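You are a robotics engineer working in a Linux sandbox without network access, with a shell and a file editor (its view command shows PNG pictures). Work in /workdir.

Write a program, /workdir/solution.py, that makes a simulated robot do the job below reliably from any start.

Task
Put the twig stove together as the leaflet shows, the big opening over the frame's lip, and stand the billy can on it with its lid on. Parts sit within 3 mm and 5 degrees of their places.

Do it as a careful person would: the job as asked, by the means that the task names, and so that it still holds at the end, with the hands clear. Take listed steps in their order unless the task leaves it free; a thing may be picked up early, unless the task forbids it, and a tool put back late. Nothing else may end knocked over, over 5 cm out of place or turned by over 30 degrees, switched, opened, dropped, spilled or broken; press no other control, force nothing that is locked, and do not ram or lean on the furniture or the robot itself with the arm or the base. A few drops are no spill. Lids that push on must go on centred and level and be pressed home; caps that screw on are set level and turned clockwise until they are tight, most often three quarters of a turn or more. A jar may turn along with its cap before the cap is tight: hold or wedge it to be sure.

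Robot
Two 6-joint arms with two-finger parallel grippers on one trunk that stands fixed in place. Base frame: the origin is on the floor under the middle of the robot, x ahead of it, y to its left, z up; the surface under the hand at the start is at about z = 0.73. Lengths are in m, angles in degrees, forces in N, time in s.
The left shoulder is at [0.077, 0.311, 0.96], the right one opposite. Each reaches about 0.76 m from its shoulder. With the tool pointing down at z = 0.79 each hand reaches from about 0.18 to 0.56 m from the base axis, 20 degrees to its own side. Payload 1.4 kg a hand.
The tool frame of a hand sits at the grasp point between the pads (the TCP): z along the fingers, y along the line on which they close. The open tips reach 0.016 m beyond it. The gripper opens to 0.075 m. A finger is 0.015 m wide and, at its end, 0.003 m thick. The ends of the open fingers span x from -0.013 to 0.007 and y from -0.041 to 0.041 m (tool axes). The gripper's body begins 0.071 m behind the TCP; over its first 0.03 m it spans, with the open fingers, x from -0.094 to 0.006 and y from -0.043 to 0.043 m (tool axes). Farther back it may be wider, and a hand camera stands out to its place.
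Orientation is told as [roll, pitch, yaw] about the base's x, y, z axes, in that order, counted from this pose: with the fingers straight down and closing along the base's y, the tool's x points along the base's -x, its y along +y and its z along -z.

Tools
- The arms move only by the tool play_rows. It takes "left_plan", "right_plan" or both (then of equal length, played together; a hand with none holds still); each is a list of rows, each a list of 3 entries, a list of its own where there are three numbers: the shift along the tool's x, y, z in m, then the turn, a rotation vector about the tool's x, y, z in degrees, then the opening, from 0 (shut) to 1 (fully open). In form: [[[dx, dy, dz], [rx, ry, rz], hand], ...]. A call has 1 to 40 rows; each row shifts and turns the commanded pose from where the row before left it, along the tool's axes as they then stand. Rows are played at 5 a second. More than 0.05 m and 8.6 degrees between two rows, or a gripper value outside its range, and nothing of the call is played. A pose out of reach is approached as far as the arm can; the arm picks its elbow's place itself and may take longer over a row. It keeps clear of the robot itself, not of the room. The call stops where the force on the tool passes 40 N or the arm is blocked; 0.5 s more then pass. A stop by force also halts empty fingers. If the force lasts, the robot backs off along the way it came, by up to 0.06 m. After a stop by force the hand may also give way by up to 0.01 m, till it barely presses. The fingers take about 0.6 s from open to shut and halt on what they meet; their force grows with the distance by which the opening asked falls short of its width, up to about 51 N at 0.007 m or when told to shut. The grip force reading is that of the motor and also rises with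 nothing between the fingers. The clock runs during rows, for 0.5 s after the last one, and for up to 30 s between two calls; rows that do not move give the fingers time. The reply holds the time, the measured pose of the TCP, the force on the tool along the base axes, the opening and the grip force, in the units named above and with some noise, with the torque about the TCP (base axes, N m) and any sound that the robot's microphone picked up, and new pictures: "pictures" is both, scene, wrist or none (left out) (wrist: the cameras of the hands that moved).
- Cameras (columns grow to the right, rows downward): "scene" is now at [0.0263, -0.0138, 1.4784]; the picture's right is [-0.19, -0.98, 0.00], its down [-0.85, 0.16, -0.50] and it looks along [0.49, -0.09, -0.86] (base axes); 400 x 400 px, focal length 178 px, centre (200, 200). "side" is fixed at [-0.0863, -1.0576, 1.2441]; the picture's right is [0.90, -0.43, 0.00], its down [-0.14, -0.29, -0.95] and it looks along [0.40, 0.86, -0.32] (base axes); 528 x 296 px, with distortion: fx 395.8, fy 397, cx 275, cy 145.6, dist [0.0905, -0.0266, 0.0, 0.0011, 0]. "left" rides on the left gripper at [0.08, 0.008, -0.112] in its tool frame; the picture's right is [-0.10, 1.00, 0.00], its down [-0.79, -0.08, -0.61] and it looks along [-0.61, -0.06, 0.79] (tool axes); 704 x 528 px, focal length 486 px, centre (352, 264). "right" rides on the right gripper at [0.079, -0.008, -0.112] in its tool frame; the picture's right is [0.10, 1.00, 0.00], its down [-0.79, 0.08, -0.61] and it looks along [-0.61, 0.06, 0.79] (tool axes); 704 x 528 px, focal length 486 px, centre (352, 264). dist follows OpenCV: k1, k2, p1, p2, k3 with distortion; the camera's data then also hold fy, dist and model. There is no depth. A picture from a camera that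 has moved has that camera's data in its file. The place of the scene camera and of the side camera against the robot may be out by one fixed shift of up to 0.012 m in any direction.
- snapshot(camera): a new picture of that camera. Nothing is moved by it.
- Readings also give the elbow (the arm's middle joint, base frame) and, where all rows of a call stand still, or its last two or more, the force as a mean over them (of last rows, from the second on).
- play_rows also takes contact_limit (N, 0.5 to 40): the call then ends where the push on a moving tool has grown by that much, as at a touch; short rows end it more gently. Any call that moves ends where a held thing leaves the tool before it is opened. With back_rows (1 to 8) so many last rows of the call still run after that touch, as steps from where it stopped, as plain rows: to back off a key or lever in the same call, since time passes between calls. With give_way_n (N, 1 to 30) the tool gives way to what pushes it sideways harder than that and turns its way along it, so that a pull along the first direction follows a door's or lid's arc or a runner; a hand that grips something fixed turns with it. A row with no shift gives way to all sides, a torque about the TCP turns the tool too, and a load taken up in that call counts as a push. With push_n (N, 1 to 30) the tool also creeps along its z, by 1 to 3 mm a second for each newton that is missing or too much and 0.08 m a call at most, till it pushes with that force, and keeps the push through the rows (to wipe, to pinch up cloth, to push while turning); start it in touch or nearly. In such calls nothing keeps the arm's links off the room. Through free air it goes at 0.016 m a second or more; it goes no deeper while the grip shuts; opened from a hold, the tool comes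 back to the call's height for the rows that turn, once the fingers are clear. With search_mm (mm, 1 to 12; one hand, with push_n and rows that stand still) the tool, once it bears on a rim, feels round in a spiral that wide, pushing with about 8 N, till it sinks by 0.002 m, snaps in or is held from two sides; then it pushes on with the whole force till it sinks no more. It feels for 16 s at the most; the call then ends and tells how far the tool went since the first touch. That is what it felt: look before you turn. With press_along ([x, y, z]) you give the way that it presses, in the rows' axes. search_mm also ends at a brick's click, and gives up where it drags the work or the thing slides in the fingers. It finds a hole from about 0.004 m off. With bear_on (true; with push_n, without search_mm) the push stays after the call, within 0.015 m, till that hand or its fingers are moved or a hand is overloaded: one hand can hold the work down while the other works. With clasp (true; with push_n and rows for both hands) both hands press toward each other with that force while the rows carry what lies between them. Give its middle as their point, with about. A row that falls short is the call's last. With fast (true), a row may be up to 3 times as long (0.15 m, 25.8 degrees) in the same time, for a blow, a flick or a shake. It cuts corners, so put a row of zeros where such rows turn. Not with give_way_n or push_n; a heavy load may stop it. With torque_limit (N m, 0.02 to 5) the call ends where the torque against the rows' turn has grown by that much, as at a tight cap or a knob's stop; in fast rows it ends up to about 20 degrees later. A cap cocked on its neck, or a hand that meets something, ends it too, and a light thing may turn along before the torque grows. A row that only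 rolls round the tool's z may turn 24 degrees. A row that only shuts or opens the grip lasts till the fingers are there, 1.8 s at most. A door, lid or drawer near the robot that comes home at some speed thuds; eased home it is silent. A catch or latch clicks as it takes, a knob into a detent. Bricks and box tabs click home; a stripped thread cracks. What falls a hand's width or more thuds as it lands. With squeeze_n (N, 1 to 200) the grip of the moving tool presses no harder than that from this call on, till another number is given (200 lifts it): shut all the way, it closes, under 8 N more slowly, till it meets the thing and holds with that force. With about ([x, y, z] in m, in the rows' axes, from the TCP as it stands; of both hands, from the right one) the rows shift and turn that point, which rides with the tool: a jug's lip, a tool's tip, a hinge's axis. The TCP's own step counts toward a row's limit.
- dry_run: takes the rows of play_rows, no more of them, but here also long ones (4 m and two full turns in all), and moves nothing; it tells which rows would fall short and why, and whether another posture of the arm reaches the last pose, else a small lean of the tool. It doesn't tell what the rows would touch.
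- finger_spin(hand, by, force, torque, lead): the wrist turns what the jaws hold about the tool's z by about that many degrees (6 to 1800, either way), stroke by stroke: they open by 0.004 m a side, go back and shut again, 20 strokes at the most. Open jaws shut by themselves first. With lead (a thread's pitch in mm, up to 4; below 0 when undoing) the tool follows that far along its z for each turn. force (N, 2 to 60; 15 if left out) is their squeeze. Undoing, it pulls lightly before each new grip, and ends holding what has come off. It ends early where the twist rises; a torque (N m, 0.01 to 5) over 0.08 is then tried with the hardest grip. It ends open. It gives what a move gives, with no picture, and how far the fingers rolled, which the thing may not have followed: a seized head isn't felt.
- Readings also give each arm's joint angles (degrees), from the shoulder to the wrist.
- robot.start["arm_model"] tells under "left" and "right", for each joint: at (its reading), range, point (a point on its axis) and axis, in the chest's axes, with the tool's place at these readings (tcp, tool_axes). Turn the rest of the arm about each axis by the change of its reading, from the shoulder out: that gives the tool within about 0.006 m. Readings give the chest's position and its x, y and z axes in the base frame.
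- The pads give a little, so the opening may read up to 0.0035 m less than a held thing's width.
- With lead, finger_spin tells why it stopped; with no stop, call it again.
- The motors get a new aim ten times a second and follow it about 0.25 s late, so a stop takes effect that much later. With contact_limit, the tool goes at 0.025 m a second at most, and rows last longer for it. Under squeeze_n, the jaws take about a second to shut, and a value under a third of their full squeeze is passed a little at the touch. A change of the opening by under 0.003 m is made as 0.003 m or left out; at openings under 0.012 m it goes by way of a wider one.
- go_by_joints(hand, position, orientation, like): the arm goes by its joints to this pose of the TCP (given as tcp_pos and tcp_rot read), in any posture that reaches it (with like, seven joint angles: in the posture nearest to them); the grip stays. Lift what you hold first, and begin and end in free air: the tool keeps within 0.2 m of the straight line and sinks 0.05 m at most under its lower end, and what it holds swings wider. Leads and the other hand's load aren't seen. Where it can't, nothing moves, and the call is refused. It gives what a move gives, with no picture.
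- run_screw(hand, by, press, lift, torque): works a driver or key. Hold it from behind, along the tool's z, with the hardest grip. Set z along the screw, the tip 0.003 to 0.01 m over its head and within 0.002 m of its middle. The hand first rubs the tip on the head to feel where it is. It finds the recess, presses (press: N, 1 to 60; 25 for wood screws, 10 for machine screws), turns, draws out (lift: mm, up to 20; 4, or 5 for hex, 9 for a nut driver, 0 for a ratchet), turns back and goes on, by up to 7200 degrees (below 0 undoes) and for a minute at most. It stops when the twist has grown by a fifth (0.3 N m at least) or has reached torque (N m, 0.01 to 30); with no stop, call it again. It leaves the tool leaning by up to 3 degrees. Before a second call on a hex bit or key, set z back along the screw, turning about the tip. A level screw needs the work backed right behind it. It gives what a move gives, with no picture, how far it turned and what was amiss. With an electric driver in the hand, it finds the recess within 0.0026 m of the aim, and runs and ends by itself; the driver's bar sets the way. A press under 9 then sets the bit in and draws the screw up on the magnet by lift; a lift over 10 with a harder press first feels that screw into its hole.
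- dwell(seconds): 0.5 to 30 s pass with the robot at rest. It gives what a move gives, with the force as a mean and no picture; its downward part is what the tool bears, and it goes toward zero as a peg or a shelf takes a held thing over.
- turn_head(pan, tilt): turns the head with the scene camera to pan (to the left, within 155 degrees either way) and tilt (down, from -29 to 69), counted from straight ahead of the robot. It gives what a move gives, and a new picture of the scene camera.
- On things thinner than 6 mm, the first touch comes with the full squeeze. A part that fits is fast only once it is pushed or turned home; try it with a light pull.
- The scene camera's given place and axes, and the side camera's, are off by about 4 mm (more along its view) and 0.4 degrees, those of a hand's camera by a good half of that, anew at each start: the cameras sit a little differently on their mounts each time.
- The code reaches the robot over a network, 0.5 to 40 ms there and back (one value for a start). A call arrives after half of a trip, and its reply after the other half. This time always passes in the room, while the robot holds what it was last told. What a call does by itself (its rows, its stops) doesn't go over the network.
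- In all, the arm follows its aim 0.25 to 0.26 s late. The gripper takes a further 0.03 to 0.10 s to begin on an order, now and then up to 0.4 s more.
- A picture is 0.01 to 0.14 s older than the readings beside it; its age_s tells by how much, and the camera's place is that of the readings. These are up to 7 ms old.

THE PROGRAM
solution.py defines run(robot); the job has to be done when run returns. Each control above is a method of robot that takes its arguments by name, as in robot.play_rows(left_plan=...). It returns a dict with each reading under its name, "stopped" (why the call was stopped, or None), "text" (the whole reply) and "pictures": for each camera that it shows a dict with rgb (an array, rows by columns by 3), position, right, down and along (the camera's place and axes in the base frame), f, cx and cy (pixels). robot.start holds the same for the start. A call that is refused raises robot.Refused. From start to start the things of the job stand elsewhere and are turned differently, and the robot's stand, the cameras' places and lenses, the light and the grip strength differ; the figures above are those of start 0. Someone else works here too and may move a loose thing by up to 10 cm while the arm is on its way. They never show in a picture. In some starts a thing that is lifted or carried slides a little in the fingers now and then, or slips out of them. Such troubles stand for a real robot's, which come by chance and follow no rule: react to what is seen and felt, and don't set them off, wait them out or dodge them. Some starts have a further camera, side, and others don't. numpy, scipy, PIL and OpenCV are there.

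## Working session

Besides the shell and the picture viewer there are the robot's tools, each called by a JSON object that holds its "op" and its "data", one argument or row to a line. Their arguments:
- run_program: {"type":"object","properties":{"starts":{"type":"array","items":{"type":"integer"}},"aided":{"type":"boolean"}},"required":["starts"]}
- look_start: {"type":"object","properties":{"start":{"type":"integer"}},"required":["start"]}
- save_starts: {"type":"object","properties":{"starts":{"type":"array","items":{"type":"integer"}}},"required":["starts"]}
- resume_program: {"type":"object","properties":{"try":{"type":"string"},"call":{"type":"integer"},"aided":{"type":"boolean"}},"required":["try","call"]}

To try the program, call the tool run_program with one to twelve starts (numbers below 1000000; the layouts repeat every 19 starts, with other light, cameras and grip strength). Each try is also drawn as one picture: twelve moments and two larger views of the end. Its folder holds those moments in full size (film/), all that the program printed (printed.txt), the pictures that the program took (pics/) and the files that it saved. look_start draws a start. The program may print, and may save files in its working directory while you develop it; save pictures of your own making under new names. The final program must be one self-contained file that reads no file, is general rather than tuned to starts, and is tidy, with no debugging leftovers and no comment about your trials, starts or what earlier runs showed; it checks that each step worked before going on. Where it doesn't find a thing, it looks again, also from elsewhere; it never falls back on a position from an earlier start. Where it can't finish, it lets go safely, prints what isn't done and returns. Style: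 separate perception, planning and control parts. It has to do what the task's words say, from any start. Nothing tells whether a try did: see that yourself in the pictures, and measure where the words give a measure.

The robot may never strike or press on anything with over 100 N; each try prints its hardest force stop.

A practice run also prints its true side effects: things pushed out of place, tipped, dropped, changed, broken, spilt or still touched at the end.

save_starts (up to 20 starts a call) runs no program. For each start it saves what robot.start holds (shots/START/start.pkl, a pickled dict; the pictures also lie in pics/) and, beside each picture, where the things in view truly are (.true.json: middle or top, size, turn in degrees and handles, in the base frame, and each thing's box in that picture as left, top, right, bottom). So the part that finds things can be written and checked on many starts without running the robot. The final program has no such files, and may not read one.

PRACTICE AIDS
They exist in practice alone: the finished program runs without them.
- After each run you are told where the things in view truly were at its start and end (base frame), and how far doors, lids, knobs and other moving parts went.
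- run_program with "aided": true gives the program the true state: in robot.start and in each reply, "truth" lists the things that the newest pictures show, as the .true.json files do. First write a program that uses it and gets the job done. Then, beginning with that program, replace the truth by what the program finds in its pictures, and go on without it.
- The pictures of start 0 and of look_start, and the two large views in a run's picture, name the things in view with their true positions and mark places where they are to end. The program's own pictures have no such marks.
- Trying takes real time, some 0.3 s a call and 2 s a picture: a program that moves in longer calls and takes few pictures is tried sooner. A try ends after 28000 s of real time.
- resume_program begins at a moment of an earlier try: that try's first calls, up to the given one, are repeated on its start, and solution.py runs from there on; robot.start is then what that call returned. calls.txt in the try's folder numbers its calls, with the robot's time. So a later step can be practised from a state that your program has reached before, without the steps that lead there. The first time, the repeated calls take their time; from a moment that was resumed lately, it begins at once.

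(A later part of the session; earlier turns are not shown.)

```bash
cd /workdir; cat src/08*
```

```text
# ======================================================================================================
# Control
# ======================================================================================================

BRISK, STEADY, GENTLE = 36 * MM, 22 * MM, 7 * MM         # way per row
FRICTION = np.array([0.12, 0.68, 0.45, 0.42, 0.18, 0.12]) * DEG      # by which a turning joint trails its command
TRIM_GAINS = np.array([0.8, 0.8, 0.45, 0.45, 0.8, 0.8])              # lower for the joints that stick and slip
SLIGHT_TURN, SCATTER, MOST_BIAS = 0.15 * DEG, 1.5 * DEG, 4 * DEG
THINNEST = 0.6 * MM                                      # of what the fingers may hold
ROWS_PER_CALL = 40
MISS_WEIGHTS = np.array([1, 1, 0.3, 0.03, 0.03, 0.05])
HEADROOM = 20 * MM


def reading(reply, side):
    rotation = Rotation.from_euler('xyz', reply[side + '_tcp_rot'], degrees=True).as_matrix()
    return pose(rotation, reply[side + '_tcp_pos']) @ TOOL_DOWN


def miss(actual, wanted):
    """How far something is off its pose, with most weight on where it is sideways."""
    turned = motion_between(wanted, actual)[3:]
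    return np.linalg.norm(np.r_[actual[:3, 3] - wanted[:3, 3], wanted[:3, :3] @ turned] * MISS_WEIGHTS)


def directions(start, path):
    """The way, from -1 to 1, in which each joint is turning at each posture of a path."""
    ways, behind = [], start
    for posture in path:
        behind = np.clip(behind, posture - SLIGHT_TURN, posture + SLIGHT_TURN)
        ways.append((posture - behind) / SLIGHT_TURN)
    return np.array(ways)


class Drive:
    """Moves one arm. Its soft joints come to rest short of their command, so it aims that much beyond."""

    def __init__(self, robot, world, arm):
        self.robot, self.world, self.arm = robot, world, arm
        self.command = forward(arm.side, arm.read).tool
        self.aim, self.bias = arm.joints, np.zeros(6)    # the last posture asked for, and each joint's steady lag
        self.width = FULL_OPENING

    @property
    def dropped(self):
        """The part that the hand should hold, if its fingers have shut on nothing."""
        return self.world.held(self.arm) if self.width < THINNEST else None

    def _play(self, rows):
        side = self.arm.side
        for first in range(0, len(rows), ROWS_PER_CALL):
            plan = [[row[:3].tolist(), (row[3:] / DEG).tolist(), float(self.arm.opening)]
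                    for row in rows[first:first + ROWS_PER_CALL]]
            try:
                reply = self.robot.play_rows(**{side + '_plan': plan})
            except self.robot.Refused as refusal:
                self.command = forward(side, self.arm.read).tool
                raise Failure(f'a move of the {side} arm was refused ({refusal})') from refusal
            for arm in self.world.arms:
                self.world.take_reading(arm, reading(reply, arm.side))
            self.width = reply[side + '_grip_width']
            if reply['stopped']:
                self.command = reading(reply, side)
                raise Failure(f'the {side} arm was stopped ({reply["stopped"]})')
            if self.dropped:
                raise Failure(f'the {self.dropped.name} has slipped out')

    def _trim(self, wanted):
        """Learns from how far the joints are off a posture. Too large a bias is moved into the command."""
        side, short = self.arm.side, wanted - self.arm.joints
        self.bias = self.bias + short - (1 - TRIM_GAINS) * np.clip(short, -SCATTER, SCATTER)
        if abs(self.bias).max() > MOST_BIAS:
            self.command, self.bias = forward(side, backward(side, self.command)[0] - self.bias).tool, np.zeros(6)

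    def follow(self, path, pace, touching=False):
        """Goes through these postures (true joint angles) and comes to rest."""
        arm, rows, path = self.arm, [], np.array(path)
        commands = path - arm.error_at(path) + self.bias + FRICTION * directions(arm.joints, path)
        for target in forward(arm.side, np.clip(commands, JOINT_LOW, JOINT_HIGH)).tool:
            motion = motion_between(self.command, target)
            count = int(max(np.linalg.norm(motion[:3]) / (1.3 * pace), np.linalg.norm(motion[3:]) / (8 * DEG))) + 1
            for place in line(self.command, target, count):
                rows.append(motion_between(self.command, place))
                self.command = place
        self.aim = path[-1]
        self._play(rows + [np.zeros(6)])
        if not touching:
            self._trim(self.aim)

    def travel(self, corners):
        """Goes along a route, with a short rest at each corner so as not to cut it."""
        path, last, pace = [], self.arm.joints, STEADY if self.world.held(self.arm) else BRISK
        for corner in corners:
            path += [*joint_line(self.arm.side, last, corner, pace), corner]
            last = corner
        self.follow(path, pace)

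    def _postures(self, places, body):
        joints, slack = self.arm.solve(places @ inverse(body.pose) @ self.arm.tool.pose)
        if slack[-1] < -3:
            raise Failure(f'the {self.arm.side} arm does not reach that far')
        return joints

    def glide(self, goal, body, touching=False):
        """Takes the tool, or a body that goes with it, straight to goal."""
        places = line(body.pose, goal, int(gap(body.pose, goal) / GENTLE) + 1)
        self.follow(self._postures(places, body), GENTLE, touching)

    def rise(self, height):
        self.glide(raised(self.arm.tool.pose, height), self.arm.tool)

    def relax(self):
        """Stops pushing, if something holds the arm off its aim."""
        if gap(forward(self.arm.side, self.aim).tool, self.arm.pose) > 4 * MM:
            self.follow([self.arm.joints], GENTLE, touching=True)

    def retreat(self, height):
        """Takes the tool up by height: straight, or as much back along its fingers as the reach demands."""
        tool = self.arm.tool.pose
        back = tool @ shift(z=height / min(tool[2, 2], -0.5))
        goals = line(raised(tool, height), back, 3)
        goals = np.vstack([[raised(tool, height)], goals])
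        self.glide(goals[np.argmax(np.minimum(self.arm.solve(goals)[1], 1))], self.arm.tool)

    def settle(self, goal, body, tolerance, tries=6):
        """Brings a body that goes with the tool to goal, going by the readings; tells how far off it stays."""
        for attempt in range(tries):
            before = miss(body.pose, goal)
            if before < tolerance:
                break
            self.glide(goal, body)
            if attempt and miss(body.pose, goal) > max(0.9 * before, 5 * MM):
                break
        return miss(body.pose, goal)

    def sink(self, seat, body, low, stride, push):
        """Lowers a body over a seat till it is low, or lags by push behind its aim; tells its height.

        It may touch things on the way, so it is trimmed only sideways.
        """
        aim = height = body.pose[2, 3] - seat[2, 3]
        for _ in range(20):
            if height < low or height - aim > push:
                break
            aim -= min(stride, height - low + 1.3 * MM)
            self.glide(raised(seat, aim), body, touching=True)
            height = body.pose[2, 3] - seat[2, 3]
            self._trim(self._postures(raised(seat, height)[None], body)[0])
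        return height

    def drag(self, goal, body):
        """Slides a body over the bench to goal, aiming beyond it by as much as it stays behind."""
        aim = goal
        for _ in range(3):
            self.glide(aim, body, touching=True)
            behind = motion_between(body.pose, goal) * (1, 1, 0, 0, 0, 1)
            if not 2.5 * MM < gap(twist(behind), np.eye(4)) < 30 * MM:
                break
            aim = aim @ twist(0.8 * behind)

    def set_fingers(self, opening):
        self.arm.opening = opening
        self._play([np.zeros(6)] * 4)

    def picture(self):
        return self.robot.snapshot(camera=self.arm.side)['pictures'][self.arm.side]


class Pilot:
    """Takes the arms about the bench, clear of the things and of each other."""

    def __init__(self, robot, world, random):
        self.world, self.random, self.patch = world, random, None
        self.drives = {arm: Drive(robot, world, arm) for arm in world.arms}

    def space(self, arm, opening=None, other_postures=()):
        return live_space(self.world, self.patch, arm, opening, other_postures)

    def withdraw(self, arm):
        """Lifts a hand till neither it nor its load is in or against anything, straight up if it reaches."""
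        space, tool = self.space(arm), arm.tool.pose
        space.other_arm = None
        if space.clearance(arm.joints[None])[0] >= 4 * MM:
            return
        for back in (0, 0.5, 1):
            way = (1 - back) * np.array([0, 0, 1]) - back * tool[:3, 2]
            goals = np.array([shift(*way * length) @ tool for length in np.arange(5, 140, 5) * MM])
            joints, slack = arm.solve(goals)
            way_out = (space.clearance(joints) > 8 * MM) & (slack > -3)
            if way_out.any():
                return self.drives[arm].glide(goals[way_out.argmax()], arm.tool)
        raise Failure(f'the {arm.side} hand cannot get clear')

    def make_way(self, arm, postures):
        """Parks the other arm if it is near any of these postures of an arm."""
        space = self.space(arm)
        space.solids = []
        beside_other = space.clearance(postures)
        space.other_arm = None
        if (beside_other < np.minimum(space.clearance(postures), 40 * MM)).any():
            self.park(self.world.other(arm))

    def _try_route(self, arm, goal, opening):
        self.withdraw(arm)
        route = plan_route(self.space(arm, max(arm.opening, opening)), goal, self.random)
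        if route is not None:
            arm.opening = opening
            self.drives[arm].travel(route)
        return route is not None

    def park(self, arm):
        if abs(arm.joints - PARKED[arm.side]).max() > 6 * DEG and not self._try_route(arm, PARKED[arm.side], arm.opening):
            raise Failure(f'there is no clear way back for the {arm.side} arm')

    def travel(self, arm, goal, opening):
        """Takes an arm to a posture by a clear route; the other one makes way if it has to."""
        self.make_way(arm, goal[None])
        if not self._try_route(arm, goal, opening):
            self.park(self.world.other(arm))
            if not self._try_route(arm, goal, opening):
                raise Failure(f'there is no clear way for the {arm.side} arm')

    def hover(self, arm, tool, height, opening):
        """Takes the tool to a height over a pose, or a little more, and tells the postures of the way down."""
        heights = (height + HEADROOM, height + HEADROOM / 2, height, height / 2, 0)
        joints, slack = arm.solve(np.array([raised(tool, height) for height in heights]))
        self.make_way(arm, joints)
        self.travel(arm, joints[0 if slack[0] > 3 else 1 if slack[1] > 3 else 2], opening)
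        return joints[2:]
```

```bash
cd /workdir; sed -n 1,270p src/09*
```

```text
# ======================================================================================================
# The job: the kit, and keeping track of it
# ======================================================================================================

# How deep a part slides in, how far the arm may lag in seating it, how near the middle it has to be set,
# and its play once it is there.
BETWEEN_POSTS = Fitting(88 * MM, 8 * MM, 1.2 * MM, spread((2, 2, 0.6), (0.7, 0.7, 2)))
IN_SLOTS = Fitting(88 * MM, 16 * MM, 4 * MM, spread((1, 0.4, 0.8), (0.4, 0.6, 0.4)))
IN_NOTCHES = Fitting(14 * MM, 5 * MM, 1.7 * MM, spread((2, 0.6, 0.7), (8, 0.6, 0.6)))
ON_BARS = Fitting(0.0, 2 * MM, 1.2 * MM, spread((8, 8, 0.6), (1, 1, 10)))
IN_RIM = Fitting(7 * MM, 3 * MM, 2.5 * MM, spread((1, 1, 0.8), (1.2, 1.2, 10)))
IN_HOLDER = Fitting(16 * MM, 8 * MM, 4 * MM, spread((3, 0.6, 0.8), (2, 1, 1)))


class Kit:
    """The things of the job and the leaflet's steps."""

    def __init__(self):
        self.frame = frame = Thing('frame', FRAME, Blob(IRON, 0.012, 0.062))
        self.lid = lid = Thing('lid', LID, Blob(GREEN, 0.008, 0.045))
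        self.can = can = Thing('billy can', CAN, Blob(GREEN, 0.012, 0.042))
        self.rack = rack = Thing('plate holder', RACK, Blob(TAN, 0.04, 0.08))
        self.rest = rest = Thing('bar rest', REST, Blob(TAN, 0.016, 0.04))
        grate = Thing('grate', GRATE, Blob(RUST, 0.017, 0.05))
        sheet = Blob(TAN, 0.002, 0.05)
        feed = Thing('feed plate', FEED_PLATE, sheet, rack, RACK_SLOTS[0])
        vents = [Thing('vent plate', VENT_PLATE, sheet, rack, slot) for slot in RACK_SLOTS[1:]]
        self.bars = bars = [Thing('pot bar', BAR, Blob(IRON, 0.002, 0.03), rest, slot) for slot in REST_SLOTS]
        self.things = [frame, lid, can, rack, rest, grate, feed, *vents, *bars]
        self.steps = [
            Step([grate], frame, [GRATE_SEAT], BETWEEN_POSTS),
            Step(vents, frame, VENT_SEATS, IN_SLOTS),
            Step([feed], frame, [FEED_SEAT], IN_SLOTS),
            Step(bars, frame, BAR_SEATS, IN_NOTCHES),
            Step([can], frame, [CAN_SEAT], ON_BARS),
            Step([lid], can, [LID_SEAT], IN_RIM),
        ]

    def rank(self, part):
        return next(k for k, step in enumerate(self.steps) if part in step.parts)

    def step_of(self, part):
        return self.steps[self.rank(part)]

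    def stacked(self):
        """Those of the bars, the can and the lid that lie on their bases, from the lowest up."""
        return [part for part in (*self.bars, self.can, self.lid) if part.parent is self.step_of(part).base]


class Scout:
    """Finds the things and looks at them."""

    def __init__(self, robot, world, pilot, random):
        self.robot, self.world, self.pilot, self.random = robot, world, pilot, random
        self.missed = []                                 # things that may not be where they were

    def sighting(self, arm):
        return Sighting(self.world, arm, self.pilot.drives[arm].picture())

    def _would_show(self, arm, focus):
        shown = [len(self.world.shown(arm, arm.camera.pose, [thing]).points) for thing in focus
                 if not thing.shape.edge_on((inverse(thing.pose) @ arm.camera.pose)[:3, 3])]
        return max(shown, default=0) > 3 * FEWEST_POINTS

    def expect(self, arms, focus):
        """Looks with these hands, and fails if one of the things in focus is not about where it should be."""
        evidence = Counter()
        for arm in [arm for arm in arms if self._would_show(arm, focus)] or arms:
            evidence.update(self.sighting(arm).check(focus))
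        gone = [thing for thing in evidence if evidence[thing] < 0]
        self.missed = [thing for thing in dict.fromkeys(self.missed + gone) if evidence[thing] <= 0]
        for thing in focus:
            if thing in gone or thing.root in gone:
                raise Failure(f'the {thing.name} is not where it was')

    def watch(self, helper, part, base, way_down=()):
        """Takes the free hand to where it sees a part and its base well, clear of the other arm's way."""
        planner = ViewPlanner(self.world, self.pilot.space(helper, 1.0, way_down), self.random)
        joints = planner.fitting(part, base)[1]
        if joints is not None:
            self.pilot.travel(helper, joints, 1.0)

    def view_whole(self, thing, eyes):
        """Takes the free hand that can best see a thing, from somewhere new, to its view."""
        views = [(*ViewPlanner(self.world, self.pilot.space(arm, 1.0), self.random).whole(thing, eyes), arm)
                 for arm in self.world.arms if not self.world.held(arm)]
        _, joints, arm = max(views, key=lambda view: view[0])
        if joints is None:
            raise Failure(f'no hand can look at the {thing.name}')
        self.pilot.travel(arm, joints, 1.0)
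        eyes.append(arm.camera.pose[:3, 3])
        return arm

    def _overview(self):
        for arm in self.world.arms:
            self.pilot.park(arm)
        return self.robot.turn_head(pan=0, tilt=58)['pictures']['scene']

    def _guess(self, thing, picture, taken):
        tints = [member.blob.tint for member in self.world.family(thing)]
        self.world.put(thing, None, on_bench(*likely_place(picture, thing.blob, tints, taken), 0), UNKNOWN_PLACE)
        thing.lost = True

    def _confirm(self, thing):
        """Whether the hand cameras find a lost thing near its guessed place, and which way it is turned."""
        eyes, placed, agreeing = [], False, 0
        for attempt in range(7):
            sighting = self.sighting(self.view_whole(thing, eyes))
            placed = sighting.follow(self.world.family(thing)) > 0 if placed else sighting.search(thing)
            if not placed and attempt > 0:
                return False
            angle = sighting.mark_turn(thing) if placed and thing.shape.mark else None
            if angle is not None:
                agreeing = agreeing + 1 if abs(angle) < 6 else 1
                self.world.put(thing, None, thing.pose @ turn('z', angle), spread((2, 2, 0.5), (0.15, 0.15, 2)))
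            if placed and (agreeing > 1 or not thing.shape.mark):
                thing.lost = False
                sighting.check(self.world.family(thing))
                return True
        return False

    def find(self, thing, guessed=False):
        """Finds a thing on the bench: the head camera tells where to look, the hand cameras make sure."""
        failed = []
        for attempt in range(6):
            if attempt or not guessed:
                picture = self._overview()
                others = [(other.pose[:2, 3], 1.2 * other.blob.radius) for other in self.world.things
                          if other.on_bench and other is not thing and other not in self.missed]
                self._guess(thing, picture, others + failed[1:])
            place = thing.pose[:2, 3]
            if self._confirm(thing):
                thing.home = thing.pose if thing.home is None else thing.home
                return
            failed.append((place, 30 * MM))
        raise Failure(f'the {thing.name} is nowhere to be seen')

    def is_at(self, thing, parent, local):
        """Whether good views show a thing about there, alone or with what it carries."""
        eyes = []
        if parent is not thing.parent or local is not thing.local:
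            self.world.put(thing, parent, local, spread(1, 1))
        thing.lost = False
        self.world.loosen(thing, thing.slip)
        for _ in range(3):
            evidence = self.sighting(self.view_whole(thing, eyes)).check([thing]).get(thing, 0)
            if abs(evidence) > 2:
                return evidence > 0
        return False

    def relocate(self, thing, places):
        """Looks for a missed thing at these places, which are (parent, pose), and then all over the bench."""
        for parent, local in places:
            if self.is_at(thing, parent, local):
                break
        else:
            if thing.in_hand:
                raise Failure(f'the {thing.name} does not show in the hand')
            self.world.put(thing, None, upright(thing.pose), UNKNOWN_PLACE)
            thing.lost = True
            self.find(thing)
        self.missed = [other for other in self.missed if other is not thing]

    def survey(self):
        """Finds the whole kit and marks off its patch of the bench."""
        if self.pilot.patch is None:
            for arm in self.world.arms:
                self.pilot.drives[arm].travel([PARKED[arm.side]])
        picture, taken = self._overview(), []
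        loose = [thing for thing in self.world.things if thing.on_bench]
        for thing in loose:
            self._guess(thing, picture, taken)
            taken.append((thing.pose[:2, 3], 1.5 * thing.blob.radius))
        circle = np.column_stack([np.cos(np.arange(16) * np.pi / 8), np.sin(np.arange(16) * np.pi / 8)])
        self.pilot.patch = Patch([place + 0.8 * radius * circle for place, radius in taken])
        for thing in loose:
            self.find(thing, guessed=True)
        outlines = []
        for thing, (place, _) in zip(loose, taken):
            moved = place - thing.pose[:2, 3]
            outline = np.vstack([apply(member.pose, member.shape.skeleton) for member in self.world.family(thing)])
            outlines.append(outline + np.r_[moved, 0] * (np.linalg.norm(moved) > 45 * MM))
        self.pilot.patch = Patch([outline[:, :2] for outline in outlines], free_to_the_left(picture, np.vstack(outlines)))


# ======================================================================================================
# The job: handling the parts
# ======================================================================================================

SQUARE = 1.8 * DEG
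LIGHT_PUSH = 5.5 * MM                                    # lag of the arm at the mouth of a seat
PUT_DOWN = spread((4, 4, 0.5), (0.15, 0.15, 4))


class Fitter:
    """Takes up parts and seats them, looking before and after each move."""

    def __init__(self, world, pilot, scout):
        self.world, self.pilot, self.scout, self.drives = world, pilot, scout, pilot.drives

    def grasp(self, arm, part, grip):
        """Shuts the fingers on a part, having looked at it from just above."""
        drive, options = self.drives[arm], GRIPS[part.shape]
        self.pilot.hover(arm, part.pose @ grip, options.rise, options.opening)
        for _ in range(4):
            self.scout.expect([arm], [part])
            goal = raised(part.pose @ grip, options.rise)
            off = miss(arm.tool.pose, goal)
            drive.settle(goal, arm.tool, 1.5 * MM)
            if off < 4 * MM:
                break
        goal = part.pose @ grip
        drive.glide(goal, arm.tool, touching=True)
        if gap(arm.tool.pose, goal) < 9 * MM and drive.settle(goal, arm.tool, 1.3 * MM, tries=4) < 4 * MM:
            drive.set_fingers(0.0)
            if max(THINNEST, options.width - 4 * MM) < drive.width < options.width + 4 * MM:
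                return
        self.let_go(arm, part)
        self.scout.missed.append(part)
        raise Failure(f'the fingers did not get round the {part.name}')

    def let_go(self, arm, part):
        """Eases off, opens the fingers and lifts them clear."""
        drive, options = self.drives[arm], GRIPS[part.shape]
        drive.relax()
        drive.set_fingers(options.opening)
        drive.retreat(options.rise)

    def pick(self, arm, part, grip):
        """Takes up a part and makes sure that it came along."""
        lift, below = lift_out(part, self.world.scene()), part.root
        self.grasp(arm, part, grip)
        self.world.pinch(arm, part, grip)
        if below is not part:
            self.world.loosen(below, on_bench_spread(1, 0.7))
        self.drives[arm].rise(lift)
        self.scout.expect([arm], [part])

    def height_seen(self, part, base, seat):
        """Looks at a part and its base, and tells how high it is over its seat."""
        self.world.loosen(part, spread(0.2, 0.2))
        self.world.loosen(base.root, on_bench_spread(0.2, 0.15))
        self.scout.expect(self.world.arms, [base, part])
        return seat_error(part, base, seat)[2]

    def align(self, arm, part, base, seat, mouth):
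        """Brings a held part down to just over the mouth of its seat, as the hand cameras see it."""
        drive = self.drives[arm]
        for _ in range(4):
            drive.settle(raised(base.pose @ seat, mouth + 10 * MM), part, 1.5 * MM, tries=3)
            height = self.height_seen(part, base, seat)
            if miss(part.pose, raised(base.pose @ seat, height)) < 2.5 * MM:
                break
        drive.settle(raised(base.pose @ seat, mouth + 4 * MM), part, 0.7 * MM)

    def enter(self, arm, part, step, seat):
        """Leads a held part through the mouth of its seat."""
        low = max(step.fitting.depth - 8 * MM, 3 * MM)
        for _ in range(6):
            self.align(arm, part, step.base, seat, step.fitting.depth)
            if self.drives[arm].sink(step.base.pose @ seat, part, low, 5 * MM, LIGHT_PUSH) < low + 2 * MM:
                return
        raise Failure(f'the {part.name} does not go in')

    def seat(self, arm, part, step, seat):
        """Takes a part that has entered its seat down till it touches, in the seat's middle."""
        drive, base, height = self.drives[arm], step.base, np.inf
        for _ in range(7):
```

```bash
cd /workdir; sed -n 271,520p src/09*; cat dev/hook.py
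```

```text
            if height < 1.2 * MM:
                drive.settle(raised(base.pose @ seat, 4 * MM), part, 0.7 * MM)
            drive.sink(base.pose @ seat, part, 0.0, 20 * MM, step.fitting.push)
            height = self.height_seen(part, base, seat)
            error = seat_error(part, base, seat)
            if height < 1.2 * MM and np.hypot(*error[:2]) < step.fitting.leeway and abs(error[5]) < SQUARE:
                return
        if height > 4 * MM:
            raise Failure(f'the {part.name} does not go down')

    def place(self, arm, part, step, seat):
        """Puts a held part in its seat and lets go."""
        base = step.base
        way_down = self.pilot.hover(arm, base.pose @ seat @ inverse(part.local), step.fitting.depth + HOVER, 0.0)
        self.scout.watch(self.world.other(arm), part, base, way_down)
        self.height_seen(part, base, seat)
        self.enter(arm, part, step, seat)
        self.seat(arm, part, step, seat)
        self.world.attach(part, base, spread(1.2, 1.2))
        self.let_go(arm, part)
        self.world.bed(part, base, seat, step.fitting.play)
        self.scout.expect(self.world.arms, [base, part])

    def set_down(self, arm, part, place):
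        """Stands a held part on the bench and lets go."""
        self.pilot.hover(arm, place @ inverse(part.local), HOVER, 0.0)
        self.drives[arm].sink(place, part, -6 * MM, 8 * MM, 8 * MM)
        self.world.put(part, None, upright(part.pose), PUT_DOWN)
        self.let_go(arm, part)

    def slide(self, stroke):
        """Slides a thing to another place on the bench."""
        arm, thing = stroke.arm, stroke.thing
        way = line(thing.pose, stroke.goal, 4) @ inverse(thing.pose) @ stroke.handle.pose @ stroke.grip
        self.pilot.make_way(arm, arm.solve(way)[0])
        self.grasp(arm, stroke.handle, stroke.grip)
        self.world.attach(thing, arm.tool, spread(1.5, 2))
        try:
            self.drives[arm].drag(stroke.goal, thing)
        finally:
            self.world.put(thing, None, upright(thing.pose), PUT_DOWN)
            self.scout.missed.append(thing)
            self.let_go(arm, stroke.handle)


# ======================================================================================================
# The job: the leaflet's steps in order
# ======================================================================================================

PLACE_TOLERANCE, TURN_TOLERANCE = 3 * MM, 4.5 * DEG
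BAR_TIPPING = spread((1, 0.5, 0.1), (7, 0.1, 0.4))
PATIENCE = 16                                            # rounds that seat nothing more


class Builder:
    """Decides what the job needs next, and has it done."""

    def __init__(self, robot):
        self.kit, random = Kit(), np.random.default_rng(0)
        arms = [Arm(side, reading(robot.start, side), robot.start['pictures'][side]) for side in (LEFT, RIGHT)]
        self.world = World(arms, self.kit.things)
        self.pilot = Pilot(robot, self.world, random)
        self.scout = Scout(robot, self.world, self.pilot, random)
        self.fitter = Fitter(self.world, self.pilot, self.scout)
        self.seats, self.rejections = {}, Counter()
        self.planner, self.inspected = None, False

    def open_steps(self):
        """What is left of each step."""
        steps = [step._replace(parts=[part for part in step.parts if part not in self.seats],
                               seats=[seat for seat in step.seats
                                      if not any(seat is self.seats.get(part) for part in step.parts)])
                 for step in self.kit.steps]
        return [step for step in steps if step.parts]

    def judge(self, part):
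        """Notes which seat a part sits in, if any, and tells whether it does.

        To allow for the cameras' errors it asks for more than the task does, until a part has failed three times.
        """
        step, was_seated = self.kit.step_of(part), self.seats.pop(part, None) is not None
        wanted = step.fitting.leeway + (1.1 if was_seated else 0.6) * MM if self.rejections[part] < 3 else np.inf
        for seat in step.seats * (part.parent is step.base):
            offset, angle = np.linalg.norm(seat_error(part, step.base, seat).reshape(2, 3), axis=1)
            if offset < min(wanted, PLACE_TOLERANCE) and angle < TURN_TOLERANCE:
                self.seats[part] = seat
        self.rejections[part] += part not in self.seats
        return part in self.seats

    def recover(self):
        """Finds again what has slipped out of a hand or has been missed."""
        for drive in self.pilot.drives.values():
            part = drive.dropped
            if part:
                step = self.kit.step_of(part)
                places = [(step.base, seat) for seat in step.seats] + [(part.holder, part.home)] * bool(part.holder)
                places = [(parent, local) for parent, local in places
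                          if np.linalg.norm((parent.pose @ local - part.pose)[:2, 3]) < 25 * MM]
                self.world.put(part, None, upright(part.pose), UNKNOWN_PLACE)
                part.lost = True
                self.scout.missed.append(part)
                self.fitter.let_go(drive.arm, part)
                self.scout.relocate(part, places)
                self.judge(part)
        while self.scout.missed:
            thing = min(self.scout.missed, key=lambda thing: thing.root is not thing)
            self.scout.relocate(thing, [(thing.parent, thing.local)])
            if thing in self.seats:
                self.judge(thing)

    def needed_stroke(self, steps):
        """The shift of a thing on the bench that the arms need to reach what is left, if they need one.

        While the frame is without plates it is easily moved, so then its site has to suit all steps well.
        """
        planner, kit, scene = self.planner, self.kit, self.world.scene()
        early = len(self.world.family(kit.frame)) <= 2 and not any(part.in_hand for part in steps[0].parts)
        if planner.rehearse(steps if early else steps[:1], scene) >= (GOOD if early else USABLE):
            return None

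        def pickable(imagined):
            return min((max(planner.picks(arm, plate, imagined)[1].max(initial=0) for arm in self.world.arms)
                        for plate in self.world.family(kit.rack)[1:]), default=AMPLE)

        stroke = planner.holder_stroke(kit.rack, pickable, scene) if pickable(scene) < GOOD + 3 else None
        if stroke:
            return stroke
        for ahead in (steps, steps[:1]):
            now = planner.rehearse(ahead, scene)
            merit, stroke = planner.site_stroke(kit.frame, ahead, scene) if now < GOOD else (now, None)
            if max(merit, now) > USABLE:
                return stroke if merit > now + 1.5 else None
        return None

    def put_back(self, arm):
        """Returns what a hand holds to its holder, or to the bench."""
        part = self.world.held(arm)
        if part.holder:
            step = Step([part], part.holder, [part.home], IN_HOLDER)
            slots = part.home @ equal_turns(part.shape)
            reach = merits(arm, part.holder.pose @ slots @ inverse(part.local), [0, IN_HOLDER.depth + HOVER])
            self.fitter.place(arm, part, step, slots[reach.argmax()])
        else:
            self.fitter.set_down(arm, part, self.planner.free_place(arm, part, self.world.scene()))

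    def take_off(self, part):
        """Takes a part away from one under it that has to be set again."""
        picks = [(merit, arm, grip) for arm in self.world.arms
                 for grip, merit in zip(*self.planner.picks(arm, part, self.world.scene()))]
        if not picks:
            raise Failure(f'no arm can take the {part.name} off')
        _, arm, grip = max(picks, key=lambda pick: pick[0])
        self.seats.pop(part, None)
        self.fitter.pick(arm, part, grip)

    def work_on(self, steps):
        """Does the next thing that the first of the open steps needs."""
        step, scene = steps[0], self.world.scene()
        for arm in self.world.arms:
            if self.world.held(arm) not in [None, *step.parts]:
                return self.put_back(arm)
        for part in reversed(self.kit.stacked()):
            if self.kit.rank(part) > self.kit.rank(step.parts[0]):
                return self.take_off(part)
        stroke = self.needed_stroke(steps)
        if stroke:
            return self.fitter.slide(stroke)
        move = max(self.planner.moves(step, scene), key=lambda move: (
            move.part not in scene, move.part.parent is step.base, (step.base.pose @ move.seat)[:2, 3].sum()))
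        if move.merit < GOOD and move.part.on_bench:
            stroke = self.planner.part_stroke(step, move.merit, scene)
            if stroke:
                return self.fitter.slide(stroke)
        if move.merit < 0 and move.part.in_hand:
            return self.put_back(next(arm for arm in self.world.arms if self.world.held(arm)))
        if move.merit < 0:
            raise Failure(f'no arm can take the {move.part.name} to its place')
        if not move.part.in_hand:
            return self.fitter.pick(move.arm, move.part, move.grip)
        self.inspected = False
        self.fitter.place(move.arm, move.part, step, move.seat)
        if not self.judge(move.part):
            raise Failure(f'the {move.part.name} is not seated')

    def inspect(self):
        """Looks over the bars, which easily tip in their notches, and what stands on them, with the hands off."""
        kit, parts = self.kit, [part for part in self.kit.stacked() if part in self.seats]
        for arm in self.world.arms:
            self.scout.watch(arm, kit.can, kit.frame)
        for part in parts:
            self.world.loosen(part, BAR_TIPPING if part in kit.bars else spread(1, 0.5))
        for _ in range(2):
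            self.scout.expect(self.world.arms, [kit.frame, *parts])
        for part in parts:
            if self.world.doubt(part, kit.frame)[3, 3] > (2 * DEG) ** 2:
                self.scout.expect([self.scout.view_whole(part, [])], [part])
        for part in parts:
            self.judge(part)
        self.inspected = True

    def advance(self):
        """Does the next thing that the job needs."""
        if self.planner is None:
            self.scout.survey()
            self.planner = BenchPlanner(self.world, self.pilot.patch)
        self.recover()
        if self.kit.can in self.seats and not self.inspected:
            self.inspect()
        elif self.open_steps():
            self.work_on(self.open_steps())

    def build(self):
        """Works till the stove has passed its inspection, or till many rounds have seated nothing more."""
        most_seated, idle_rounds = 0, 0
        while (self.open_steps() or not self.inspected) and idle_rounds < PATIENCE:
            try:
                self.advance()
            except Failure as failure:
                print(f'Trying again: {failure}.')
            idle_rounds = 0 if len(self.seats) > most_seated else idle_rounds + 1
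            most_seated = max(most_seated, len(self.seats))

    def leave(self):
        """Empties the hands, takes them clear and tells what is not done."""
        for arm in self.world.arms:
            try:
                if self.world.held(arm):
                    self.put_back(arm)
                self.pilot.park(arm)
            except Failure as failure:
                print(f'Could not tidy up: {failure}.')
        missing = [part.name for step in self.open_steps() for part in step.parts]
        if missing:
            print('Not done; not in place:', ', '.join(missing) + '.')
        else:
            print('The stove is built.' if self.inspected else 'The stove is built, but its last check is not done.')


def run(robot):
    builder = Builder(robot)
    builder.build()
    builder.leave()


# ---- development hook (not part of the final program) ----
import pickle, time, traceback
np.set_printoptions(suppress=True, precision=1, linewidth=200)
LOG = []; T0 = time.time(); DEPTH = [0]; TRUTH = [None]; MOVES = []; NPIC = [0]
def say(*a): print('%4.0f' % (time.time() - T0), ' ' * DEPTH[0], *a, flush=True)
def show(x):
    if isinstance(x, Thing): return x.name
    if isinstance(x, Arm): return x.side
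    if isinstance(x, Stroke): return f'{x.thing.name} by {x.arm.side}/{x.handle.name} m{x.merit:.0f} d{(x.goal - x.thing.pose)[:2, 3] / MM} r{yaw_of(inverse(x.thing.pose) @ x.goal):.0f}'
    if isinstance(x, float): return '%.1f' % (x * 1000)
    if isinstance(x, np.ndarray) and x.shape == (4, 4): return 'tilt%.0f' % (180 - tilt_of(x)) if x[2, 2] < 0 else 'at%s' % (x[:3, 3] / MM).round()
    return ''
def traced(cls, name, after=None):
    f = getattr(cls, name)
    def g(self, *a, **k):
        say(name, *[show(x) for x in a]); DEPTH[0] += 1
        try:
            r = f(self, *a, **k)
            if after: after(self, r, *a)
            return r
        finally: DEPTH[0] -= 1
    setattr(cls, name, g)
def true_err(part, base, seat):
    names = {'frame': 'stove frame', 'grate': 'fire grate', 'lid': 'billy lid'}; off = {'frame': (0, -18, 50), 'billy can': (20.5, 0, 34), 'grate': (0, 0, 18.8), 'lid': (0, 0, 15), 'pot bar': (0, 0, 9)}
    def tp(t):
        c = [x for x in TRUTH[0] or [] if x['name'] == names.get(t.name, t.name)]
        if not c: return None
        x = min(c, key=lambda x: np.linalg.norm(x['centre'] - apply(t.pose, np.array(off.get(t.name, (0, 0, 50))) * MM)))
        return shift(*x['centre']) @ turn('z', x['yaw']) @ shift(*(-MM * np.array(off.get(t.name, (0, 0, 50))))), x['tilt']
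    p, b = tp(part), tp(base)
    if p is None or b is None: return ''
    l = inverse(b[0] @ seat) @ p[0]; return f'TRUE {l[:3, 3] / MM} yaw {(yaw_of(l) + 90) % 180 - 90:.0f} tilt {p[1]}'
def err(self, r, arm, part, base, seat, *a):
    e = seat_error(part, base, seat); say('= err', e[:3] / MM, e[3:] / DEG, true_err(part, base, seat), [x['tilt'] for x in TRUTH[0] or [] if x['name'] == 'pot bar'] if part.shape.rounds else '')
traced(Scout, 'find'); traced(Pilot, 'hover'); traced(Scout, 'relocate'); traced(Builder, 'put_back'); traced(Builder, 'take_off'); traced(Builder, 'leave')
traced(Builder, 'inspect', lambda s, r: [err(s, r, None, p, s.kit.step_of(p).base, q) for p, q in list(s.seats.items())])
_b = World.bed
def b(self, part, base, seat, play):
    r = _b(self, part, base, seat, play); say('bed', r, seat_error(part, base, seat)[:3] / MM); return r
World.bed = b
_sf = Drive.set_fingers
def sf(self, o):
    _sf(self, o)
    if not o: say('width %.1f' % (self.width / MM))
Drive.set_fingers = sf
for n in ('pick', 'slide', 'grasp'): traced(Fitter, n)
traced(Fitter, 'place', lambda s, r, arm, part, step, seat: err(s, r, arm, part, step.base, seat))
traced(Fitter, 'align'); traced(Fitter, 'seat')
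_hs = Fitter.height_seen
def hs(self, part, base, seat):
    r = _hs(self, part, base, seat); err(self, r, None, part, base, seat); return r
Fitter.height_seen = hs
_si = Sighting.__init__
def si(self, world, arm, picture):
    _si(self, world, arm, picture); NPIC[0] += 1
    self.rec = dict(n=NPIC[0], side=arm.side, openings=[a.opening for a in world.arms], pic={**picture, 'rgb': cv2.imencode('.jpg', picture['rgb'], [1, 93])[1]}, opening=arm.opening, mount=arm.mount, fits=[], truth=TRUTH[0], t=time.time() - T0); LOG.append(self.rec); keep(self)
def keep(self):
    w = self.world
    self.rec.update(cam=self.arm.camera.pose, poses=[(t.name, t.pose, t.root.lost) for t in w.things], joints=[a.joints for a in w.arms], errors=[a.errors for a in w.arms], tools=[a.tool.pose for a in w.arms])
Sighting.__init__ = si
_m = Photo.match; LAST = []
def m(self, members, guesses, cov, blocked):
    r = _m(self, members, guesses, cov, blocked); LAST.append(r); return r
Photo.match = m
def spied(name):
    f = getattr(Sighting, name)
    def g(self, x):
        LAST.clear(); t = x[0] if isinstance(x, list) else x; was = self._in_camera(t); r = f(self, x); keep(self)
        if LAST:
            d = motion_between(was, self._in_camera(t))
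            self.rec['fits'].append(f"{t.name.split()[-1]}{'*' if isinstance(x, list) and len(x) > 1 else ''}:" + '/'.join('%.2f' % q.share for q in LAST) + f"n{LAST[0].count}" + (f' d{np.linalg.norm(d[:3]) / MM:.1f},{np.linalg.norm(d[3:]) / DEG:.1f}' if name != 'mark_turn' and r > 0 else f' ({r and round(float(r), 1)})'))
            if name != 'follow': say('#%d' % self.rec['n'], self.arm.side[0], name, self.rec['fits'][-1])
        return r
    setattr(Sighting, name, g)
for n in ('follow', 'search', 'mark_turn'): spied(n)
_c = Sighting.check
def c(self, focus):
    r = _c(self, focus); say('#%d' % self.rec['n'], self.arm.side[0], ' | '.join(self.rec['fits'])); return r
Sighting.check = c
_s = Drive.settle
def s(self, goal, body, tol, tries=6):
    n = len(MOVES); r = _s(self, goal, body, tol, tries)
    if len(MOVES) > n: say('settle', len(MOVES) - n, 'moves -> %.1f' % (r / MM))
    return r
Drive.settle = s
_d = Drive.sink
def d(self, seat, body, low, stride, push):
    out = []; g = self.glide
    def gl(goal, b, touching=False): g(goal, b, touching); out.append('%.1f,%.1f,%.1f/%.1f' % (*((inverse(seat) @ b.pose)[:3, 3] / MM), (b.pose[2, 3] - goal[2, 3]) / MM))
    self.glide = gl; was = (inverse(seat) @ body.pose)[:3, 3] / MM
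    try: return _d(self, seat, body, low, stride, push)
    finally: del self.glide; say('sink from', was, 'to %.0f:' % (low / MM), *out)
Drive.sink = d
_t = Drive._trim
def t_(self, wanted):
    _t(self, wanted)
    if not self.bias.any(): say('!! rebase', (wanted - self.arm.joints) / DEG)
Drive._trim = t_
_dr = Drive.drag
def dr(self, goal, body):
    _dr(self, goal, body); m = motion_between(goal, body.pose); say('dragged', m[:3] / MM, m[3:] / DEG)
Drive.drag = dr
_f = Drive.follow
def f(self, path, pace, touching=False):
    b = dict(side=self.arm.side, q0=self.arm.read, c0=backward(self.arm.side, self.command)[0], aim=path[-1] - self.arm.error_at(path[-1]), n=len(path), touching=touching, lag=self.bias, held=bool(self.world.held(self.arm)))
    _f(self, path, pace, touching); MOVES.append(dict(b, q1=self.arm.read, c1=backward(self.arm.side, self.command)[0], pic=NPIC[0], reply=REPLY[0]))
Drive.follow = f
REPLY = [None]
class Spy:
    def __init__(self, robot): self.r = robot; self.start = robot.start; self.Refused = robot.Refused
    def __getattr__(self, n):
        def g(**k):
            r = getattr(self.r, n)(**k)
            if r.get('truth'):
                old = {x['name']: x['centre'] for x in TRUTH[0] or []}; TRUTH[0] = r['truth']
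                for x in r['truth']:
                    if x['name'] in ('stove frame', 'plate holder', 'bar rest') and x['name'] in old and np.linalg.norm(np.subtract(old[x['name']], x['centre'])) > .0025: say('TRUE move of', x['name'], np.subtract(x['centre'], old[x['name']]) / MM, x['yaw'])
            if n == 'play_rows': REPLY[0] = {a: b for a, b in r.items() if a not in ('pictures', 'truth', 'text')}
            if n == 'turn_head': LOG.append(dict(head=r['pictures']['scene']))
            if r.get('stopped'): say('TEXT', r['text'][:600].replace('\n', ' / '))
            if r.get('stopped') or 'sound' in r.get('text', '') or 'heard' in r.get('text', ''): say('!!', r.get('stopped'), [l for l in r['text'].split('\n') if 'sound' in l or 'heard' in l])
            return r
        return g
_run = run
def run(robot):
    try: _run(Spy(robot))
    except Exception: say(traceback.format_exc())
    finally: say('end'); pickle.dump((LOG, MOVES), open('log.pkl', 'wb'))

_adv = Builder.advance
def adv(self):
    try: _adv(self)
    finally: pickle.dump((LOG, MOVES), open('log.pkl', 'wb'))
Builder.advance = adv
```

```bash
cd /workdir; cat dev/s.sh dev/dry.py dev/p1.py dev/rb.py dev/ed.py dev/fake.py
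```

```text
#!/bin/sh
# short log
grep -E "^Try|^Not|^Could|^The|!!|TRUE move|^ *[0-9]+  (pick|place|slide|relocate|put_back|take_off|inspect|leave|find|end)|^ *[0-9]+   = err|Traceback|Error|width" /workdir/runs/$1/printed.txt | cut -c1-${2:-150} | awk '/= err/{l=$0;next} {if(l)print l; l=""; print}'
"""dry.py SEED LAYOUT... : the builder's decisions with a teleporting fitter; SEED>0 moves one thing by 5-10 cm"""
from fake import *
class R: start=pickle.load(open('/workdir/shots/0/start.pkl','rb'))
class Tele:
    def __init__(s,B): s.W=B.world;s.o=[];s.B=B
    def pick(s,arm,part,grip): part.parent,part.local=arm.tool,inverse(grip);s.o.append(f'{part.name[0]}{arm.side[0].upper()}{tilt(grip):.0f}')
    def place(s,arm,part,step,seat):
        m=merits(arm,(step.base.pose@seat@inverse(part.local))[None],[0,step.fitting.depth+HOVER])[0];s.o[-1]+='/%.0f'%m;part.parent,part.local=step.base,seat
    def set_down(s,arm,part,place): part.parent,part.local=None,place;s.o.append('down')
    def slide(s,k): s.o.append('[%s %s d%.0f r%.0f%s]'%(k.thing.name,k.arm.side[0],np.linalg.norm((k.goal-k.thing.pose)[:2,3])/MM,yaw_of(inverse(k.thing.pose)@k.goal),''));k.thing.local=k.goal@shift(*rng.normal(size=2)*3*MM)@turn('z',rng.normal()*3)
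seed=int(sys.argv[1])
for s in map(int,sys.argv[2:]):
    rng=np.random.default_rng(seed*100+s);t0=time.time();o=layout(s);B=Builder(R);K=B.kit
    for k,t in dict(frame=K.frame,can=K.can,lid=K.lid,rack=K.rack,rest=K.rest,grate=K.things[5]).items(): t.local=t.home=o[k];t.lost=False
    for a in B.world.arms: B.world.take_reading(a,forward(a.side,PARKED[a.side]).tool)
    B.pilot.patch=Patch([apply(t.pose,t.shape.skeleton)[:,:2] for t in K.things[:6]],min(t['centre'][1] for t in kin.things(s)['flower head'])-.04)
    B.planner=BenchPlanner(B.world,B.pilot.patch);B.fitter=F=Tele(B)
    if seed:
        t=[K.frame,K.can,K.lid,K.things[5],K.frame][rng.integers(5)]
        for _ in range(200):
            a=rng.uniform(0,7);p=shift(*rng.uniform(.05,.1)*np.array([np.cos(a),np.sin(a)]))@t.pose
            if B.planner.room_for(t,p[None],B.world.scene())[0]>8*MM: F.o.append(f'<{t.name} to {p[:2,3].round(2)}>');t.local=p;break
    try:
        for n in range(40):
            if not B.open_steps(): F.o.append('DONE');break
            B.work_on(B.open_steps())
    except Failure as f: F.o.append('FAIL '+str(f))
    print(s,*F.o,'%.0fs'%(time.time()-t0),flush=True)
from fake import *
class R: start=pickle.load(open('/workdir/shots/0/start.pkl','rb'))
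def builder(s,frame=None):
    o=layout(s);B=Builder(R);K=B.kit
    for k,t in dict(frame=K.frame,can=K.can,lid=K.lid,rack=K.rack,rest=K.rest,grate=K.things[5]).items(): t.local=t.home=o[k];t.lost=False
    for a in B.world.arms: B.world.take_reading(a,forward(a.side,PARKED[a.side]).tool)
    B.pilot.patch=Patch([apply(t.pose,t.shape.skeleton)[:,:2] for t in K.things[:6]],min(t['centre'][1] for t in kin.things(s)['flower head'])-.04)
    B.planner=BenchPlanner(B.world,B.pilot.patch);return B
def px(p): p=np.atleast_2d(p);return np.column_stack([(0.45-p[:,1])*1400,(0.8-p[:,0])*1400]).astype(int)
def draw(B):
    im=np.full((800,1260,3),255,np.uint8)
    for t,p in B.world.scene().items():
        for u in px(apply(p,t.shape.points)): cv2.circle(im,tuple(map(int,u)),1,(90,90,90),-1)
    return im
if __name__=='__main__':
    B=builder(15);K=B.kit;g=K.things[5];K.frame.local=on_bench(.586,-.053,-61)@shift(0,.018);g.parent,g.local=K.frame,GRATE_SEAT;B.seats[g]=GRATE_SEAT
    P=B.planner;sc=B.world.scene();steps=B.open_steps();im=draw(B);t0=time.time()
    places,d,tn=P._nearby(K.frame,sc[K.frame],.3,np.arange(-180,180,10),12*MM,sc);print(len(places),time.time()-t0)
    m=np.full(len(places),16.)
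    for st in steps[:3]: m=np.minimum(m,P.reach(st,sc,places));print(time.time()-t0)
    for p,mm in sorted(zip(places,m),key=lambda a:a[1]):
        u=px(p[:2,3])[0];v=px(apply(p,np.array([0,-.006,0]))[:2])[0];cv2.line(im,tuple(map(int,u)),tuple(map(int,v)),(0,160,0) if mm>7 else (255,170,0) if mm>1.5 else (255,0,0),1)
    mont.save(im)
from lib import *
SH={'frame':FRAME,'lid':LID,'billy can':CAN,'plate holder':RACK,'bar rest':REST,'grate':GRATE,'feed plate':FEED_PLATE,'vent plate':VENT_PLATE,'pot bar':BAR}
NAMES={'frame':'stove frame','grate':'fire grate','lid':'billy lid'}
CEN={'frame':(0,-18,50),'billy can':(20.5,0,34),'grate':(0,0,18.8),'lid':(0,0,15),'pot bar':(0,0,9),'plate holder':(0,0,11),'bar rest':(0,0,7.8)}
def cen(t): return np.array(CEN.get(t.name,(0,0,50)))*MM
ST=pickle.load(open('/workdir/shots/0/start.pkl','rb'))
def rebuild(r):
    pic={**r['pic'],'rgb':cv2.imdecode(r['pic']['rgb'],1)}
    arms=[Arm(h,rd(ST,h),ST['pictures'][h]) for h in(LEFT,RIGHT)];T=[]
    for nm,p,lost in r['poses']:
        t=Thing(nm,SH[nm],None);t.local=p;t.lost=lost;T.append(t)
    W=World(arms,T)
    for k,(a,q,tool) in enumerate(zip(arms,r['joints'],r['tools'])):
        a.joints=q;a.pose=forward(a.side,q).tool;a.tool.local=inverse(a.pose)@tool;a.opening=r.get('openings',[.1,.1])[k]
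    arm=arms[r['side']==RIGHT];arm.opening=r['opening'];arm.mount=r['mount'];arm.lens=pic;arm.camera.local=inverse(arm.tool.pose)@r['cam']
    return W,arm,Photo(pic,free_view(pic,arm.mount,arm.opening))
def true_of(r,t):
    c=[x for x in r['truth'] or [] if x['name']==NAMES.get(t.name,t.name)]
    return min(c,key=lambda x:np.linalg.norm(x['centre']-apply(t.pose,cen(t)))) if c else None
def sub(f,a,b):
    f='/workdir/'+f
    import glob
    f=glob.glob(f+'*')[0] if not f.endswith('.py') else f
    s=open(f).read(); assert s.count(a)==1,(f,a,s.count(a)); open(f,'w').write(s.replace(a,b))
def between(f,a,b,new):
    import glob
    f='/workdir/'+f
    f=glob.glob(f+'*')[0] if not f.endswith('.py') else f
    s=open(f).read(); assert s.count(a)==1,(f,a,s.count(a)); i=s.index(a); j=s.index(b,i+1) if b else len(s); open(f,'w').write(s[:i]+new+s[j:])
from lay import *
def fake(s,o=None):
    o=o or layout(s)
    rack=Thing('rack',RACK,None);rest=Thing('rest',REST,None)
    T=[Thing('frame',FRAME,None),Thing('grate',GRATE,None),Thing('can',CAN,None),Thing('lid',LID,None),rack,rest]
    for t in T: t.local=o[t.name];t.lost=False
    T+=[Thing('plate%d'%k,VENT_PLATE if k else FEED_PLATE,None,rack,RACK_SLOTS[k]) for k in range(4)]+[Thing('bar%d'%k,BAR,None,rest,REST_SLOTS[k]) for k in range(2)]
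    st=pickle.load(open('/workdir/shots/0/start.pkl','rb'))
    arms=[Arm(h,rd(st,h),st['pictures'][h]) for h in(LEFT,RIGHT)];W=World(arms,T);N={t.name:t for t in T}
    for a in arms: W.take_reading(a,forward(a.side,PARKED[a.side]).tool)
    f=N['frame']
    steps=[Step([N['grate']],f,[GRATE_SEAT],.088,0),Step([N['plate%d'%k] for k in(1,2,3)],f,VENT_SEATS,.088,0),Step([N['plate0']],f,[FEED_SEAT],.088,0),
      Step([N['bar0'],N['bar1']],f,BAR_SEATS,.014,0),Step([N['can']],f,[CAN_SEAT],0,0),Step([N['lid']],N['can'],[LID_SEAT],.005,0)]
    for t in T[:6]: t.home=t.pose
    P=BenchPlanner(W,Patch([apply(t.pose,t.shape.skeleton)[:,:2] for t in T[:6]],min(t['centre'][1] for t in kin.things(s)['flower head'])-.04))
    return W,P,N,steps
def tilt(g): return np.degrees(np.arccos(-g[2,2])) if g is not None else -1
```

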